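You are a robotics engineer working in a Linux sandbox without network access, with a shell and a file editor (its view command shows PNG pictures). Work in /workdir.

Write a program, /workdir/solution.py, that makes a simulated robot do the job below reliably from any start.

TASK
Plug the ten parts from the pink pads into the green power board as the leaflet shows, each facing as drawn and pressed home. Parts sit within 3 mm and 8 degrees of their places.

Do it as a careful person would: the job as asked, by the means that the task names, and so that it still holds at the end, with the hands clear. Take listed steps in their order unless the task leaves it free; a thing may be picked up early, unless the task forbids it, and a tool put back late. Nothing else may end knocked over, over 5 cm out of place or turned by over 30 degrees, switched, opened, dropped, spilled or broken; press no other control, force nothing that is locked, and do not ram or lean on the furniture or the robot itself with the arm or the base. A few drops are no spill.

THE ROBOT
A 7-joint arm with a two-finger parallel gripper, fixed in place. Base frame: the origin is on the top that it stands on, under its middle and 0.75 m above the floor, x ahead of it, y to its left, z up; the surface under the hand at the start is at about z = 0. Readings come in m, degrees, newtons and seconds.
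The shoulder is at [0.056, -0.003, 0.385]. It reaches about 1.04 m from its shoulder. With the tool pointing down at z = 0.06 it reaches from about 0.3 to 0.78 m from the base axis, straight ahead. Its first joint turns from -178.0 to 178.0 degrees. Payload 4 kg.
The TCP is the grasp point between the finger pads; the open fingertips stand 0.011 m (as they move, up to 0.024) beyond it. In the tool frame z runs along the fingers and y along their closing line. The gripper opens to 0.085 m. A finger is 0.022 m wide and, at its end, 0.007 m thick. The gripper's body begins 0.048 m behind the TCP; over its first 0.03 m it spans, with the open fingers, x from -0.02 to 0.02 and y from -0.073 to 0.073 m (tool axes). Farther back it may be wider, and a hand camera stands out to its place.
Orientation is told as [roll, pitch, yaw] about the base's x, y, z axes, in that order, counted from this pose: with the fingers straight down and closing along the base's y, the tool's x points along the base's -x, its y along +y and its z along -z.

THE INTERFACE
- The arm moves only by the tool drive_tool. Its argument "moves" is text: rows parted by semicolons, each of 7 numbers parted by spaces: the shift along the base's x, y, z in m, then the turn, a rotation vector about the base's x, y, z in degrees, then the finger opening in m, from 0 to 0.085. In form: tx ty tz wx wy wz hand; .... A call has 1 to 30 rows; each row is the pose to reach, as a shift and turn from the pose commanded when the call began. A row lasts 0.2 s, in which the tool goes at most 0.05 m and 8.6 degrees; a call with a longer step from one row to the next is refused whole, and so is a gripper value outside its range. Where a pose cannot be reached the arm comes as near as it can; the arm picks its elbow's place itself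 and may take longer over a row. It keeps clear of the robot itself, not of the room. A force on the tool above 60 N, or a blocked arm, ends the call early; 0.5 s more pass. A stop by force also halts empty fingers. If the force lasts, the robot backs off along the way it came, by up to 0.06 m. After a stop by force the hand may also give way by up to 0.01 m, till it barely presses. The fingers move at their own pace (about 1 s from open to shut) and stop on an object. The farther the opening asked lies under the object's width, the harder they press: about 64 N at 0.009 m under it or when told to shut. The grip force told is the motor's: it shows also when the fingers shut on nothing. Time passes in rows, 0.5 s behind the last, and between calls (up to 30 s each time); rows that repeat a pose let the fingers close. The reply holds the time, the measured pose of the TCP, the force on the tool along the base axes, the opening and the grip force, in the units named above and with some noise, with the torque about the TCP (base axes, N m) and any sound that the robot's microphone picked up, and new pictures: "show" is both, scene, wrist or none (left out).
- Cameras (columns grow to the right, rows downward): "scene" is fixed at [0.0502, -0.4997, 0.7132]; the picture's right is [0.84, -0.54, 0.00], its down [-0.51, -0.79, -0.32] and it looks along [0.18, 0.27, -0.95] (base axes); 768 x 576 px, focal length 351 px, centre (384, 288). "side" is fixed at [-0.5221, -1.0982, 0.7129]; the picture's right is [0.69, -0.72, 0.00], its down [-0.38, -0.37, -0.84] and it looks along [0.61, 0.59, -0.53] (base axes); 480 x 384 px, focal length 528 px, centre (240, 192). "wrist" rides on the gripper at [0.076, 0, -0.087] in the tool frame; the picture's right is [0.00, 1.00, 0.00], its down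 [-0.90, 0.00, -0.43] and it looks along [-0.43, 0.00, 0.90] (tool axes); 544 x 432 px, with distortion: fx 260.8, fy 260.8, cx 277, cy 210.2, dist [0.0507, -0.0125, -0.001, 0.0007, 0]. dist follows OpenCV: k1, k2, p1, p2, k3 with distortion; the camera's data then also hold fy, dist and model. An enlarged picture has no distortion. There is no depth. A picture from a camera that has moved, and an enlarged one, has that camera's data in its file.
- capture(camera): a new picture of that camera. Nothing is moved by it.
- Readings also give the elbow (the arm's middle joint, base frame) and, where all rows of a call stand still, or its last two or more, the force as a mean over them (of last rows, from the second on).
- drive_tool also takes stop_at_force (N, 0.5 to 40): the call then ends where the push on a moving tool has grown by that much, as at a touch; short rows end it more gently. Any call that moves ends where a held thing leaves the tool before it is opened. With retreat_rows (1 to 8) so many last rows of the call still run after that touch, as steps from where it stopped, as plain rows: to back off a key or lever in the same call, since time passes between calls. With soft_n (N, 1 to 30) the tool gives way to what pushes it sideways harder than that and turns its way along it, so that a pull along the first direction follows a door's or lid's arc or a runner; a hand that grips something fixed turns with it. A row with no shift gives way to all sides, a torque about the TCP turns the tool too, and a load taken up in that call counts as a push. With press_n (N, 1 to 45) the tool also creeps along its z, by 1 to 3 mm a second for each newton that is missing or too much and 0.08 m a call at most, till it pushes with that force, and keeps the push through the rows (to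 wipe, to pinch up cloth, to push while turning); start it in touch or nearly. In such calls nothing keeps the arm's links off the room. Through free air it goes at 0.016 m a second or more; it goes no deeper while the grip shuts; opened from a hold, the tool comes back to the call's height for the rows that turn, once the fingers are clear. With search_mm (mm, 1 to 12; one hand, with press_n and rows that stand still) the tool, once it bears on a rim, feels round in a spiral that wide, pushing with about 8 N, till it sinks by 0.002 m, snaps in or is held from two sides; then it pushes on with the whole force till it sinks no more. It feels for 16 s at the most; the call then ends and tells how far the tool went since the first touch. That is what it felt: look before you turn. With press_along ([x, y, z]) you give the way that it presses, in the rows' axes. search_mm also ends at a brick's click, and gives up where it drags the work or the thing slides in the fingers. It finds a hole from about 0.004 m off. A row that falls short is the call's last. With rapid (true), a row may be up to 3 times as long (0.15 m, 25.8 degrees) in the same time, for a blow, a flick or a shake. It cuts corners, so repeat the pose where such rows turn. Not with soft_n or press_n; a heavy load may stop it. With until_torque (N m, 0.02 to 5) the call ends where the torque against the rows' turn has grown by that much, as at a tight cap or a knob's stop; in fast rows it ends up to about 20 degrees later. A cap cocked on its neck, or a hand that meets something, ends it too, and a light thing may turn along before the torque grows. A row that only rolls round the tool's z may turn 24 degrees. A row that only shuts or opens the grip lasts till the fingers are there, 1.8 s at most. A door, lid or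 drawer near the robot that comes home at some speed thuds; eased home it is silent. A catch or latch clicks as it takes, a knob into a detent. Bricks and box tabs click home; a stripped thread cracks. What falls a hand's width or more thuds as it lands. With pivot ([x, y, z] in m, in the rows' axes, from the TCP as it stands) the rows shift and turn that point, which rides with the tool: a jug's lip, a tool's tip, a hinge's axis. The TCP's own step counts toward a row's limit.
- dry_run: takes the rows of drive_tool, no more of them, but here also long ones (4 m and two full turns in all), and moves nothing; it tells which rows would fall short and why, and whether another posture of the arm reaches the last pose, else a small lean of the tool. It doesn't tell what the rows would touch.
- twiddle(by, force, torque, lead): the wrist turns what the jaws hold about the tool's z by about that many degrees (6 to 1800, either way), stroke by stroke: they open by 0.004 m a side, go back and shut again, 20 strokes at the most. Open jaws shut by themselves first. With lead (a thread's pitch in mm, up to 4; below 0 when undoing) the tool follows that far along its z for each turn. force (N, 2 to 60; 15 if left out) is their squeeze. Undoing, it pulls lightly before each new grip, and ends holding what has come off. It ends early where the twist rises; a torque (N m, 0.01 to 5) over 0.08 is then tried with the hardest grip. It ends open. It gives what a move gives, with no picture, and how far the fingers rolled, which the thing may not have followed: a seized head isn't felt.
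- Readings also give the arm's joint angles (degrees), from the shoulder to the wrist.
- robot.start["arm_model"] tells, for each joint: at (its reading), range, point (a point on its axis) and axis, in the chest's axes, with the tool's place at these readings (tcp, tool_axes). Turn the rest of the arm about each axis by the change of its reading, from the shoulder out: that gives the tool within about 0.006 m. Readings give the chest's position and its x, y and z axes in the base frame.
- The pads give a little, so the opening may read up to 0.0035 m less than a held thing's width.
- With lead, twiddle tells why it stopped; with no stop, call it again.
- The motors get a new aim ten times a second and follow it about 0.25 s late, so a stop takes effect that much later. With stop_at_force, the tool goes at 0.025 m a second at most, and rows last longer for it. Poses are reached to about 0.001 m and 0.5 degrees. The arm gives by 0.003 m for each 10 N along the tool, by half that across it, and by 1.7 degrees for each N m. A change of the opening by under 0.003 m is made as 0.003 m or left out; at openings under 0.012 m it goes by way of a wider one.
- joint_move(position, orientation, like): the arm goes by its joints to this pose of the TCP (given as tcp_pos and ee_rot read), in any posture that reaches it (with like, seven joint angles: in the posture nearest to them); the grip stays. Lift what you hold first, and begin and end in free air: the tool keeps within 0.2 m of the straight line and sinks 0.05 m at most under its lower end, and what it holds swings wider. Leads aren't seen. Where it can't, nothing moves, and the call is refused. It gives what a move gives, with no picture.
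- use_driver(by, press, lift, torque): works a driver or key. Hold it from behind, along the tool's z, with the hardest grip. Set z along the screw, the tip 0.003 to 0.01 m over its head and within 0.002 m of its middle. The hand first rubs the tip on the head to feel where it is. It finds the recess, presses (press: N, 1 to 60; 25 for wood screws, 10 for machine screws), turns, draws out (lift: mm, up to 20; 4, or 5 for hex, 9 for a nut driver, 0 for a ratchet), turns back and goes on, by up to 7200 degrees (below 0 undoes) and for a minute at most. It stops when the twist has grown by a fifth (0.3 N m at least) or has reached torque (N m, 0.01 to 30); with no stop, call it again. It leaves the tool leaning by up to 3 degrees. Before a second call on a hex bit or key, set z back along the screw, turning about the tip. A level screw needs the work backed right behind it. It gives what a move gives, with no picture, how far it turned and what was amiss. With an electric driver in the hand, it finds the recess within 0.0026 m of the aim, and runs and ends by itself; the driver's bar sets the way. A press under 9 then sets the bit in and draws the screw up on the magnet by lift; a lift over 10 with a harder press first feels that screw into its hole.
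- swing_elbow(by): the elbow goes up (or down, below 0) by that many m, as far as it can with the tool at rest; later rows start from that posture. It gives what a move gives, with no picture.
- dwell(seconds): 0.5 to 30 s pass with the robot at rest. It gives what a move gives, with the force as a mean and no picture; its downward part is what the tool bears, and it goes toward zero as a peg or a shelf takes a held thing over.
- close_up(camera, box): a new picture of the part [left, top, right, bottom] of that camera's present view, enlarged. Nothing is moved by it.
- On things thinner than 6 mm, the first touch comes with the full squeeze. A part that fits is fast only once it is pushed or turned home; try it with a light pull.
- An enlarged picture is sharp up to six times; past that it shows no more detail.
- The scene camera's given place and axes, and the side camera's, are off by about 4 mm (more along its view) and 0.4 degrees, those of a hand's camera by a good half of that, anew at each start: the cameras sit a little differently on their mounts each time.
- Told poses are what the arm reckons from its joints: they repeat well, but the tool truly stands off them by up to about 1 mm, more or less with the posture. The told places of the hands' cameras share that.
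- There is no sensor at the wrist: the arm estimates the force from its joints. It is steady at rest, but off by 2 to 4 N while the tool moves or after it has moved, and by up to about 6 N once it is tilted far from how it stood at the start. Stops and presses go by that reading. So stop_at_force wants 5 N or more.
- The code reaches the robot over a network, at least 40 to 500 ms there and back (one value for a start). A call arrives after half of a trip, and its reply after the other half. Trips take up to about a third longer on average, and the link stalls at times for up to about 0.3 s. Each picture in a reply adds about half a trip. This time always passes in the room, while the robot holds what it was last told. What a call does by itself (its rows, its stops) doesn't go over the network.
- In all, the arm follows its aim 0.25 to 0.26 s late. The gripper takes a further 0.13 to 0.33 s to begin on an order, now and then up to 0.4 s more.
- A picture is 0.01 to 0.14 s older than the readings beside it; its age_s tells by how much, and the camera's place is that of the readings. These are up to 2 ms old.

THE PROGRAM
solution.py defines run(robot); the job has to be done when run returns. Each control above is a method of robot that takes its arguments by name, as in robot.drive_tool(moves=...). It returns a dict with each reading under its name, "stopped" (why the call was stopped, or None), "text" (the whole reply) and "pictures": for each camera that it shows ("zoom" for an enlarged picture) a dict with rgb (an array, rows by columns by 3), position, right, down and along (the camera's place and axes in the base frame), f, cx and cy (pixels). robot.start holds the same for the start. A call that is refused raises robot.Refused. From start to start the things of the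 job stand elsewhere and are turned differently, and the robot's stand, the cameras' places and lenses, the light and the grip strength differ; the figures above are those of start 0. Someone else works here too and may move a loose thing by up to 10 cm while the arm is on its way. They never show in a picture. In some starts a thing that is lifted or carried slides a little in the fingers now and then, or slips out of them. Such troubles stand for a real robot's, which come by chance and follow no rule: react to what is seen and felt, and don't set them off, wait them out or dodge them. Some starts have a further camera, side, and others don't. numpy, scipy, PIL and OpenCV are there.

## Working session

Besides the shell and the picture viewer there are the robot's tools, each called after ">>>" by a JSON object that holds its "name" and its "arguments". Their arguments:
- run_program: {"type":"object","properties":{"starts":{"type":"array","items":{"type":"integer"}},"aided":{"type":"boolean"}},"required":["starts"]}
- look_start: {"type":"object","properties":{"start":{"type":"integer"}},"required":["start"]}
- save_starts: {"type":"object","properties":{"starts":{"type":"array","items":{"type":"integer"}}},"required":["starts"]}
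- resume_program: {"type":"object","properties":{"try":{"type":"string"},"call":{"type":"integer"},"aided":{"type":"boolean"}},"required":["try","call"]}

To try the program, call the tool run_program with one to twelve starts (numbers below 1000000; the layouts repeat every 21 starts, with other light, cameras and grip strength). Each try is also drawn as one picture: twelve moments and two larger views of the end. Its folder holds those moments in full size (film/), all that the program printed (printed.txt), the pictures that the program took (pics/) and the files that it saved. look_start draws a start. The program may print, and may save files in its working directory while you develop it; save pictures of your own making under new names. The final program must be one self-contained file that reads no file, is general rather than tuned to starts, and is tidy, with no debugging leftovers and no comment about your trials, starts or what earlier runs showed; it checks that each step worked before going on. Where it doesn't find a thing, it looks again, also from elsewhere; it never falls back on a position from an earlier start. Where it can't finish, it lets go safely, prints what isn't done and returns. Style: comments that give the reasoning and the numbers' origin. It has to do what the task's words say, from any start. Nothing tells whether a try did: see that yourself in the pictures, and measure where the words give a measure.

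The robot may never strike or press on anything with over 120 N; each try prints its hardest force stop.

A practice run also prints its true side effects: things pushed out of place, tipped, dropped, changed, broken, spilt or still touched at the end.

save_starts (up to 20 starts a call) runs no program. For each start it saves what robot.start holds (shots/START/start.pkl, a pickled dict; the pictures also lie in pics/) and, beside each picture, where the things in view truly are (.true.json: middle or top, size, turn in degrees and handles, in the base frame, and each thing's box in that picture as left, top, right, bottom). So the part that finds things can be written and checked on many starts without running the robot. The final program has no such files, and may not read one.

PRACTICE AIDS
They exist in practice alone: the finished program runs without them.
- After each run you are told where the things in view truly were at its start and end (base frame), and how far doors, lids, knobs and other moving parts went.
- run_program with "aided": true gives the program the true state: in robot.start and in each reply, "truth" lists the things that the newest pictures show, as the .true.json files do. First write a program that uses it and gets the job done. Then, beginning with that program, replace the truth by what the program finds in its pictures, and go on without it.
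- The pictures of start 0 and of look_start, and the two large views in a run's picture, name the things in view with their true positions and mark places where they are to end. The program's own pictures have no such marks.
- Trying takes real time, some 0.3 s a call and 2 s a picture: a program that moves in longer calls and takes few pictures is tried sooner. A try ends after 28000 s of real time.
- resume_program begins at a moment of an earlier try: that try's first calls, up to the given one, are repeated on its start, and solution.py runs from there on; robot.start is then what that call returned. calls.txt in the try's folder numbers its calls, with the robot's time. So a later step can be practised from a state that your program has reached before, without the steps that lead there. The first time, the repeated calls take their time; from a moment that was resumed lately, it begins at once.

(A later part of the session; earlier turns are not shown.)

View /workdir/pics/m1.png

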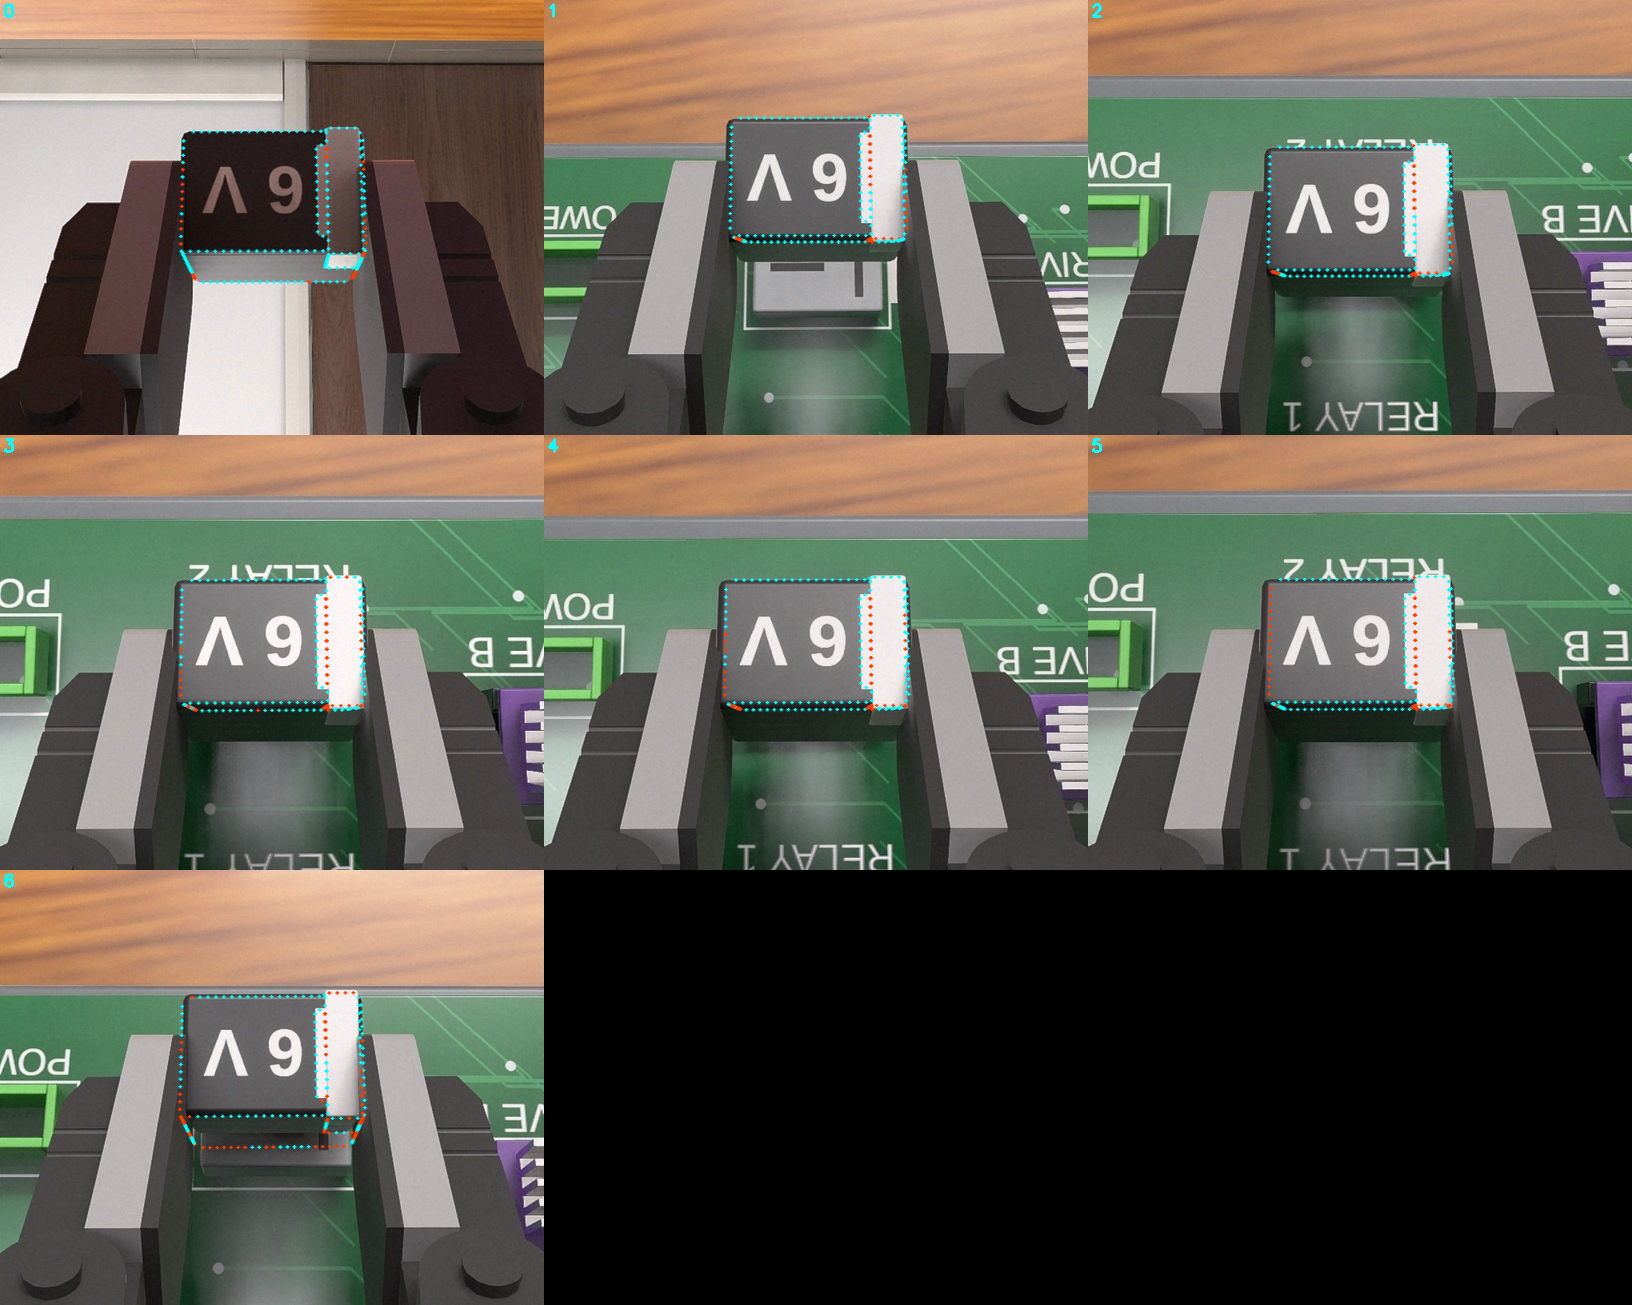

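```bash
cd /workdir && ls && wc -l src/*.py && cat mk.sh
```

```text
__pycache__
dev
keep
lg.sh
lr.sh
lu.sh
mk.sh
pics
runs
shots
solution.py
src
start0
tab.py
tmp
    79 src/a_geom.py
    61 src/a_space.py
   229 src/b_shape.py
   165 src/d_models.py
   310 src/e_arm.py
   204 src/f_sight.py
    72 src/g_plane.py
   348 src/h_bench.py
   257 src/i_plan.py
   468 src/j_job.py
  2193 total
#!/bin/bash
# mk.sh [extra files]: build solution.py
cd /workdir; python - src/[a-y]_*.py "$@" <<'E'
import sys
open('solution.py','w').write('\n\n\n'.join(open(f).read().strip('\n') for f in sys.argv[1:])+'\n')
E
python -m py_compile solution.py
```

```bash
cd /workdir && cat src/j_job.py
```

```text
# ----------------------------------------------------------------------------
# The job
# ----------------------------------------------------------------------------

TOUCH = 7.0  # N; the force reading is off by up to 4 N while the tool moves
HARDEST = 47.0  # N; push fits take 45 at the most, and the robot stops by itself at 60
ROUNDS = 12  # of looking and acting for one part, before the next has its turn


class Job:
    """held is the pose, in the tool's axes, of the part in the grasp; gripped is where it last came to sit."""

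    def __init__(self, robot):
        self.arm = Arm(robot)
        self.bench = Bench(self.arm)
        self.part = self.grasp = self.held = self.gripped = self.edges = None

    def load(self):
        return solids() if self.held is None else placed(self.held, self.part.kind.solids)

    def in_view(self):
        """The shapes that hide things from the hand camera: the fingers and what they hold."""
        fingers = Shape([box(*np.c_[middle - half, middle + half], "black") for *_, middle, half in hand(self.arm.gap)[:6]], pitch=50)
        return [(fingers, self.arm.T)] + ([] if self.held is None else [(self.part.kind.shape, self.arm.T @ self.held)])

    def screens(self):
        """These, and the parts that stand on the board and the pads."""
        return self.in_view() + [(kind.shape, T) for kind, T in self.bench.placed_parts(None)]

    def hover(self, tool):
        q = hover_posture(self.bench, tool, self.arm.q)
        if q is None:
            raise Mishap("the place is out of reach")
        self.arm.travel(q, self.bench.obstacles(), self.load())

    def lower(self, way, pace=1.0):
        """Move on slowly by that vector; tells whether nothing was touched."""
        return self.arm.glide(shift(way) @ self.arm.aim, pace, stop_at_force=TOUCH)

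    def rise(self, way):
        """Start slowly, since pins may still be in their holes."""
        self.arm.glide(shift(10 * unit(way)) @ self.arm.T, 3)
        self.arm.glide(shift(way - 10 * unit(way)) @ self.arm.aim, 10)

    def let_go(self):
        self.part.T, self.held = self.arm.T @ self.held, None
        self.arm.grip(self.grasp.opening)
        self.rise(HOVER * way_out(self.arm.T))

    def pick(self, grasp):
        arm, part, kind = self.arm, self.part, self.part.kind
        arm.grip(grasp.opening)
        self.hover(part.T @ grasp.G)
        # A last look shows that the part is still there, and takes out this posture's own error.
        view = arm.look(carry(part.T, kind.shape.middle), 3 * kind.radius)
        T, share = fit(kind.shape, part.T, [view], (1.5, 1, 0.6), (part.T, trust((0.5, 0.5, 0.2), 1)),
                       self.bench.shapes(part) + self.in_view())
        if share < 0.4:
            raise Mishap(f"the {part.name} is not where it was")
        tool, out = T @ grasp.G, way_out(T @ grasp.G)
        reached = arm.glide(shift(18 * out) @ tool, 5, stop_at_force=TOUCH)
        if reached:
            arm.settle(shift(18 * out) @ tool)
            reached = self.lower(-18 * out, 1.5) or (arm.T[:3, 3] - tool[:3, 3]) @ out < 1.2
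        if not reached:
            self.rise(HOVER * out)
            raise Mishap(f"the fingers met something over the {part.name}")
        if not arm.stopped:
            arm.settle(tool, [out])
        arm.grip(0)
        # The fingers centre the part and square it to their faces; only the rest of their miss remains.
        miss = difference(inv(tool) @ arm.T, np.eye(4)) * [1, 0, 1, 0, 1, 0]
        self.held = self.gripped = inv(grasp.G @ nudged(np.eye(4), miss))
        self.grasp, self.edges, part.T = grasp, np.nan, None
        if not self.holding():
            self.let_go()
            raise Mishap(f"the fingers did not close on the {part.name} as they should")
        self.draw_out()

    def comes_free(self, shape, where, height):
        """Lift the held part a little; tells whether the pad or board that its pins were in stayed behind.

        These are so light that they would come along before the force reading showed it.
        """
        pins = (self.arm.T @ self.held)[:3, 3]
        self.arm.glide(shift(height * EZ) @ self.arm.aim, 2)
        view, others = self.arm.look(pins, 220), self.screens()
        _, stayed = fit(shape, where, [view], (4, 2, 1), (where, LEVEL), others)
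        now, share = max((fit(shape, S, [view], (8, 4, 2, 1), (S, trust(3, 6)), others)
                          for S in (where, shift(0.8 * height * EZ) @ where)), key=lambda found: found[1])
        # A fit that is free to lean meets up to a tenth more of the edges by chance.
        return share < stayed + 0.12 or carry(now @ inv(where), pins)[2] - pins[2] < height / 2

    def draw_out(self):
        """Lift the part. Pins that lean in a seat or a socket jam there, so it is set upright first."""
        arm, bench, T = self.arm, self.bench, self.arm.T @ self.held
        holes = [(pad.shape, where, seat) for pad, where in bench.pads for _, seat in pad.seats]
        holes += [(BOARD, bench.board, socket.home) for socket in SOCKETS]
        shape, where, hole = min(holes, key=lambda h: np.linalg.norm((h[1] @ h[2] - T)[:3, 3]))
        if np.linalg.norm((where @ hole - T)[:3, 3]) > 6 or slant(T[:3, 2]) > 12:
            return self.rise(LIFT * EZ)
        pins, upright = carry(T, -3 * EZ), turn(np.cross(T[:3, 2], EZ), slant(T[:3, 2]))
        start, aside = arm.T, np.cross(where[:3, 3] - pins, EZ)
        for lean in (0, 2, -2, 4, -4):
            arm.glide(shift(pins) @ pose(turn(aside, lean) @ upright) @ shift(-pins) @ start, 2)
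            if self.comes_free(shape, where, 15):
                return self.rise((LIFT - 15) * EZ)
        arm.glide(start, 2)
        self.let_go()
        raise Mishap(f"the {self.part.name} sticks where it is")

    def holding(self):
        """The pads give by up to 3.5 mm."""
        return self.arm.squeeze > 5 and max(self.grasp.width - 3.8, 1) < self.arm.gap < self.grasp.width + 1.5

    def cross_edges(self, view, fingers):
        """How far the picture's edges lie off those of the held part that run across it; nan where there are none."""
        shape, T = self.part.kind.shape, self.arm.T @ self.held
        found, edges = Matches(shape, T, view, 1.0, fingers), np.full(len(shape.core), np.nan)
        gap, _, met = found.gaps(T, 0.3)
        edges[found.index] = np.where((met > 0.3) & (np.abs(found.normal[:, 1]) > 0.7), gap, np.nan)
        return edges

    def watch_part(self, pushed=False):
        """Measure how the part sits in the fingers now.

        One picture tells its distance to 1 mm only, so each fit is tied to a way in which the part can have
        got there: it stayed, it slid along the fingers, or a push drove it up or tipped it between the pads.
        """
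        arm, kind = self.arm, self.part.kind
        if not self.holding():
            raise Slipped(f"the {self.part.name} is no longer in the fingers")
        T, fingers = arm.T @ self.gripped, self.in_view()[:1]
        middle = carry(T, kind.shape.middle)
        view = arm.look(middle, 3 * kind.radius + 10)
        evidence = [Evidence(view, self.bench.balance, middle, kind.radius + 5, fingers)]
        _, y, z = arm.T[:3, :3].T
        patch = carry(arm.T, (fingertip(arm.gap) - self.grasp.bite / 2) * EZ)
        slide, lift = np.r_[z, 0, 0, 0], np.r_[way_out(arm.T), 0, 0, 0]
        tip = np.radians(np.r_[np.cross(y, T[:3, 3] - patch), y])
        sight = unit(middle - view.T[:3, 3])
        scatter = np.diag([0.4] * 3 + [np.radians(0.6)] * 3) - 0.35 * np.outer(*[np.r_[sight, 0, 0, 0]] * 2)

        def tried(step, *ways):
            spread, S = np.vstack([scatter, *ways]), nudged(T, step)
            return Sighting(kind, evidence, S, fingers, (S, np.linalg.inv(spread.T @ spread)))

        def merit(found):
            # A pose must not gain by turning its faint edges out of sight.
            now, before = (Matches(kind.shape, S, view, 0.6, fingers).length.sum() + 5 for S in (found.T, T))
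            step = difference(found.T @ shift(kind.body), T @ shift(kind.body))
            return (found.share * min(now / before, 1) + 0.3 * found.match
                    - 0.01 * np.linalg.norm(step[:3]) - 0.3 * np.linalg.norm(step[3:]))

        found = stayed = tried(np.zeros(6))
        # All these ways move the part up or down in the picture. A change of light leaves over 40 % of its edges in place.
        if (np.abs(self.cross_edges(view, fingers) - self.edges) < 0.1).sum() <= 0.4 * np.isfinite(self.edges).sum():
            others = [tried(mm * slide, 1.5 * slide, 3 * tip) for mm in np.arange(0, self.grasp.bite + 2.5, 2.5)]
            others += [tried(mm * lift + degrees * tip, 1.5 * lift, 4 * tip)
                       for mm in (0, 2.5, 5) for degrees in (-20, -10, 0, 10, 20) if pushed]
            found = max(stayed, *others, key=lambda found: merit(found) + 0.05 * (found is stayed and not pushed))
            if found.share < 0.35:
                raise Unseen(f"the {self.part.name} does not show in the fingers as it should")
        self.held = inv(arm.T) @ found.T
        self.edges = self.cross_edges(view, fingers)
        if found is not stayed:
            self.gripped = self.held

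    def watch(self, shape, T, place):
        """Measure the board or a pad around a place on it, from where the hand is; they are loose and may have moved."""
        view = self.arm.look(place, 190)
        for reaches in ((2, 1.2, 0.6), (8, 5, 3, 1.5, 0.6)):
            now, share = fit(shape, T, [view], reaches, (T, LEVEL), self.screens())
            if share > 0.35:
                return now
        raise Moved(f"the {'board' if shape is BOARD else 'pad'} is not where it was")

    def watch_board(self):
        board = levelled(self.bench.board, PCB_TOP)
        self.bench.move_board(self.watch(BOARD, board, carry(board, self.part.socket.home[:3, 3])))

    def height(self):
        """How far the held part is above home."""
        return self.bench.off_home(self.part, self.arm.T @ self.held)[0][2]

    def is_on_rim(self, force):
        """Pins in their holes sink by 1 mm under a light push. On the rim they don't, or the part tips in the fingers."""
        if force > 20:
            with contextlib.suppress(Unseen):
                self.watch_part(pushed=True)
        depth, lean = self.part.kind.plug_length - self.height(), slant((self.arm.T @ self.held)[:3, 2])
        return force > np.interp(depth, (0.2, 0.6, 1.1), (10, 15, HARDEST)) or lean > 7

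    def push(self, lowest, idle):
        """Push down in steps of about 5 N until the part snaps in or the tool is at its lowest, then ease off.

        Tells the force, counted from the idle reading.
        """
        arm, force = self.arm, 0
        arm.snapped = False
        while not (arm.snapped or force > HARDEST or arm.T[2, 3] < lowest):
            if not arm.glide(shift(-2.4 * EZ) @ arm.aim, 1.2):
                break
            force = arm.force[2] - idle
            if self.held is not None and not arm.snapped and self.is_on_rim(force):
                break
        for _ in range(3):
            if arm.T[2, 3] - arm.aim[2, 3] > 1.2:
                arm.glide(shift((arm.T[2, 3] - arm.aim[2, 3]) * EZ) @ arm.aim, 3)
        self.part.snapped = arm.snapped
        return force

    def approaches(self, home, watch):
        """Hold the pins just over their holes, a little differently each time, and yield the tool's pose for home.

        watch measures from where the hand is, and tells the part's home anew.
        """
        arm, length = self.arm, self.part.kind.plug_length
        self.watch_part()
        self.hover(home @ inv(self.held))
        home = watch()
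        self.watch_part()
        arm.glide(shift((length + 8) * EZ) @ home @ inv(self.held), 5, stop_at_force=TOUCH)
        # The holes catch pins that are up to 0.8 mm off. One camera tells least well how far things
        # are, so after a miss try nearer and farther first.
        for along, across in ((0, 0), (0, 0), (0.8, 0), (-0.8, 0), (0, 0.8), (0, -0.8), (1.6, 0), (-1.6, 0)):
            home = watch()
            self.watch_part()
            tool = home @ inv(self.held)
            if clearance(placed(tool, hand(self.grasp.width)), self.bench.things())[0] < 0:
                raise Mishap(f"the {self.part.name} has slid too far in the fingers")
            sight = unit((arm.T[:3, :3] @ (CAMERA[:3, 3] - 24 * EZ)) * [1, 1, 0])
            over = shift(along * sight + across * np.cross(EZ, sight) + (length + 1.8) * EZ) @ tool
            if arm.glide(over, 2.4, stop_at_force=TOUCH):
                arm.settle(over, point=carry(self.held, -length * EZ))
                yield tool
            else:
                arm.glide(shift(8 * EZ) @ arm.T, 2)
        raise Mishap(f"the pins of the {self.part.name} do not find their holes")

    def insert(self, facing):
        """Bring the held part's pins into the socket, push it home and let go."""
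        arm, bench, part, length = self.arm, self.bench, self.part, self.part.kind.plug_length

        def watch():
            self.watch_board()
            return bench.board @ part.socket.home @ facing

        for tool in self.approaches(bench.board @ part.socket.home @ facing, watch):
            force = self.push(tool[2, 3] - 3, arm.force[2])
            if part.snapped:
                return self.let_go()
            with contextlib.suppress(Mishap):  # the hand must not go anywhere before the part is known to be free
                self.watch_part(pushed=True)
            # A part that is in its holes but takes more than the grip can push is left there to be pressed.
            upright = slant((arm.T @ self.held)[:3, 2]) < 6 and not part.kind.topples
            if force > 25 and upright and 1.5 < self.height() < length - 1:
                return self.let_go()
            pushed = arm.aim
            if not self.comes_free(BOARD, bench.board, np.clip(length + 8 - self.height(), 10, 16)):
                arm.glide(pushed, 2)  # it is fast, though no snap was heard
                return self.let_go()

    def stand(self, seat):
        """Stand the held part in a seat, which takes no force, and let go."""
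        arm, length = self.arm, self.part.kind.plug_length
        pad, where = min(self.bench.pads, key=lambda pad: np.linalg.norm((pad[1] - seat)[:3, 3]))

        def watch():
            return self.watch(pad.shape, where, seat[:3, 3]) @ inv(where) @ seat

        for tool in self.approaches(seat, watch):
            self.lower((tool[2, 3] + 0.5 - arm.aim[2, 3]) * EZ)
            self.watch_part(pushed=True)
            T = arm.T @ self.held
            if T[2, 3] - seat[2, 3] < length / 2 and np.linalg.norm(carry(inv(seat) @ T, -length * EZ)[:2]) < 2.5:
                return self.let_go()
            arm.glide(shift(10 * EZ) @ arm.T, 2)

    def press(self):
        """Press a part that stands in its socket home with the closed fingertips."""
        arm, bench, part = self.arm, self.bench, self.part
        options = []
        for yaw in (90, 270, 0, 180):  # the seam between the fingers had better cross the part's long top edges
            R = turn(EZ, yaw) @ TOOL_DOWN
            G = part.socket.home @ pose(R, part.kind.crown + fingertip(0) * EZ)
            if clearance(placed(bench.board @ G, hand(0)), bench.things(part))[0] > MARGIN:
                options.append((arm.joints.best(bench.board @ G, arm.q)[1] + 2 * (yaw % 180 == 0), G))
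        if not options:
            raise Mishap(f"the fingers find no room on the {part.name}")
        G = min(options, key=lambda option: option[0])[1]
        # A flat part that leans has the pins of its high end on the rim; a drag towards its low end frees them.
        drag = 3 * unit(part.T[:3, 2] * [1, 1, 0]) * (slant(part.T[:3, 2]) > 3 and part.kind.crown[2] < 10)
        arm.grip(0)
        self.hover(bench.board @ G)
        self.watch_board()
        arm.settle(shift(18 * EZ) @ bench.board @ G)
        idle = arm.force[2]
        self.lower(-18 * EZ)
        arm.glide(shift(drag - 2 * EZ) @ arm.aim, 1)
        self.push((bench.board @ G)[2, 3] - 3, idle)
        self.rise(HOVER * EZ)

    def put_down(self, place):
        self.hover(place @ inv(self.held))
        with contextlib.suppress(Unseen):
            self.watch_part()
        over = shift(8 * EZ) @ place @ inv(self.held)
        if not self.arm.glide(over, 5, stop_at_force=TOUCH):
            self.rise(HOVER * EZ)
            raise Mishap(f"something lies where the {self.part.name} was to go")
        self.arm.settle(over)
        self.lower(-12 * EZ)
        self.let_go()

    def shove(self, tool, run, stroke):
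        arm, out = self.arm, way_out(tool)
        self.part.shoves.append((self.part.T[:3, 3], unit(stroke)))
        arm.grip(0)
        self.hover(tool)
        if self.lower(-HOVER * out, 2.5):
            arm.settle(tool, [out])
            before = arm.T
            self.lower(stroke + run * unit(stroke), 2)
            self.part.T = shift(unit(stroke) * max(np.linalg.norm((arm.T - before)[:3, 3]) - run, 0)) @ self.part.T
            arm.glide(shift(-1.5 * unit(stroke) + 3 * out) @ arm.T, 2)
        self.rise(HOVER * out)

    def make_room(self):
        """Shove a part that the fingers cannot get round to where they can, or else set a neighbour farther off."""
        bench, part, place = self.bench, self.part, self.part.T[:3, 3]
        shove = plan_shove(bench, part)
        if shove:
            return self.shove(*shove)
        loose = [other for other in bench.parts if other is not part and not other.home and other.T is not None]
        for other in sorted(loose, key=lambda other: np.linalg.norm(other.T[:3, 3] - place)):
            if np.linalg.norm(other.T[:3, 3] - place) < 60 and bench.inspect(other):
                goals = [Site(bench, other, shift(fall * EZ) @ T) for T, fall in stopovers(bench, other)
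                         if np.linalg.norm(T[:3, 3] - place) > 90]
                _, grasp, goal = choose_grasp(Site(bench, other, other.T), goals)
                if grasp:
                    self.part = other
                    self.pick(grasp)
                    return self.put_down(goal.T)
        raise Lost(f"the fingers find no room at the {part.name}")

    def set_aside(self, put, places):
        """Put the held part in the first of these places that its grasp allows and that proves to be free."""
        tried = []
        for place in places:
            # Fingers that are shut have nothing between them.
            if self.held is None or self.arm.gap < 1 or len(tried) == 3:
                return
            tool = place @ inv(self.held)
            if (all(np.linalg.norm((place - other)[:2, 3]) > 25 for other in tried) and slant(-tool[:3, 2]) < STEEPEST
                    and clearance(placed(tool, self.grasp.solids), self.bench.obstacles())[0] > 0
                    and hover_posture(self.bench, tool) is not None):
                tried.append(place)
                with contextlib.suppress(Mishap):
                    put(place)

    def recover(self):
        """Free the hand and get it clear, whatever went wrong: into a seat, onto a pad, or else straight down."""
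        arm, bench, part = self.arm, self.bench, self.part
        arm.aim = arm.T
        if self.held is not None:
            if arm.T[2, 3] < 110:  # its pins may be in their holes
                with contextlib.suppress(Mishap):
                    self.rise(20 * EZ)
            rests = [*resting_poses(part.kind), shift(part.kind.plug_length * EZ)]
            self.set_aside(self.stand, free_seats(bench, part))
            self.set_aside(self.put_down, (T for rest in rests for T in free_places(bench, part, rest)))
        if self.held is not None and arm.gap >= 1:
            with contextlib.suppress(Mishap):
                self.lower(-arm.T[2, 3] * EZ, 5)
                self.let_go()
        if self.held is not None:
            part.last, self.held = arm.T[:3, 3], None
        with contextlib.suppress(Mishap):
            if arm.T[2, 3] < 110:
                self.rise(HOVER * way_out(arm.T))

    def carry_in(self):
        """Take the part from where it is seen to its socket, or to where it is better to grasp."""
        bench, part = self.bench, self.part
        grasp, goal = plan(bench, part)
        if grasp is None:
            return self.make_room()
        facing = inv(bench.board @ part.socket.home) @ goal.T
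        self.pick(grasp)
        if not goal.pushed:
            return self.stand(goal.T) if goal.threaded else self.put_down(goal.T)
        try:
            self.insert(facing)
        except Moved:
            self.rise(HOVER * EZ)
            bench.find_board(bench.overviews((-80, 80), self.load()), self.load())
            self.insert(facing)

    def plug_in(self, part):
        """Work on a part until it is home. Each round begins by looking where it is and how it lies."""
        bench, presses, losses = self.bench, 0, 0
        for _ in range(ROUNDS):
            self.part = part
            try:
                bench.locate(part)
                tips, lean, twist = bench.off_home(part, part.T)
                if np.linalg.norm(tips) < 1.5 and lean < 5 and twist < 5 and (part.snapped or presses):
                    part.home = True
                    return
                if np.linalg.norm(tips[:2]) < 2.5 and tips[2] < part.kind.plug_length + 3 and lean < 25 and twist < 10 and presses < 2:
                    presses += 1
                    self.press()
                else:
                    presses, part.snapped = 0, False
                    self.carry_in()
                if part.snapped:
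                    self.watch_board()
                    part.home = bench.shows_home(part, [self.arm.look(part.T[:3, 3], 4 * part.kind.radius)])
                    if part.home:
                        return
            except (Mishap, ValueError, cv2.error) as mishap:  # the last two come from pictures that show nothing of use
                losses += isinstance(mishap, Lost)
                if losses == 2:
                    return print(mishap)
                print(f"{mishap}; looking again")
                self.recover()
                bench.doubt = True

    def check(self):
        """Look the whole board over from two sides; a part that does not show at home is open again."""
        bench = self.bench
        bench.find_board(bench.overviews((-80, 80)))
        views = bench.views(bench.board[:3, 3], 230, 240, 2)
        for part in bench.parts:
            if part.home and not bench.shows_home(part, views):
                part.T, part.home = bench.board @ part.socket.home, False

    def work(self):
        bench = self.bench
        for attempt in range(3):
            try:
                bench.survey()
                break
            except Mishap as mishap:
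                print(f"{mishap}; looking again")
                bench.row = None
        else:
            return
        for _ in range(3):
            for part in bench.parts:
                if not part.home:
                    self.plug_in(part)
            with contextlib.suppress(Mishap):
                self.check()
            if all(part.home for part in bench.parts):
                return


def run(robot):
    job = Job(robot)
    try:
        job.work()
    except Exception as error:  # whatever it is, the hand still has to let go
        print(f"Stopped by {error!r}")
    job.recover()
    missing = [part.name for part in job.bench.parts if not part.home]
    print("Not plugged in: " + ", ".join(missing) if missing else "All ten parts are plugged in.")
```

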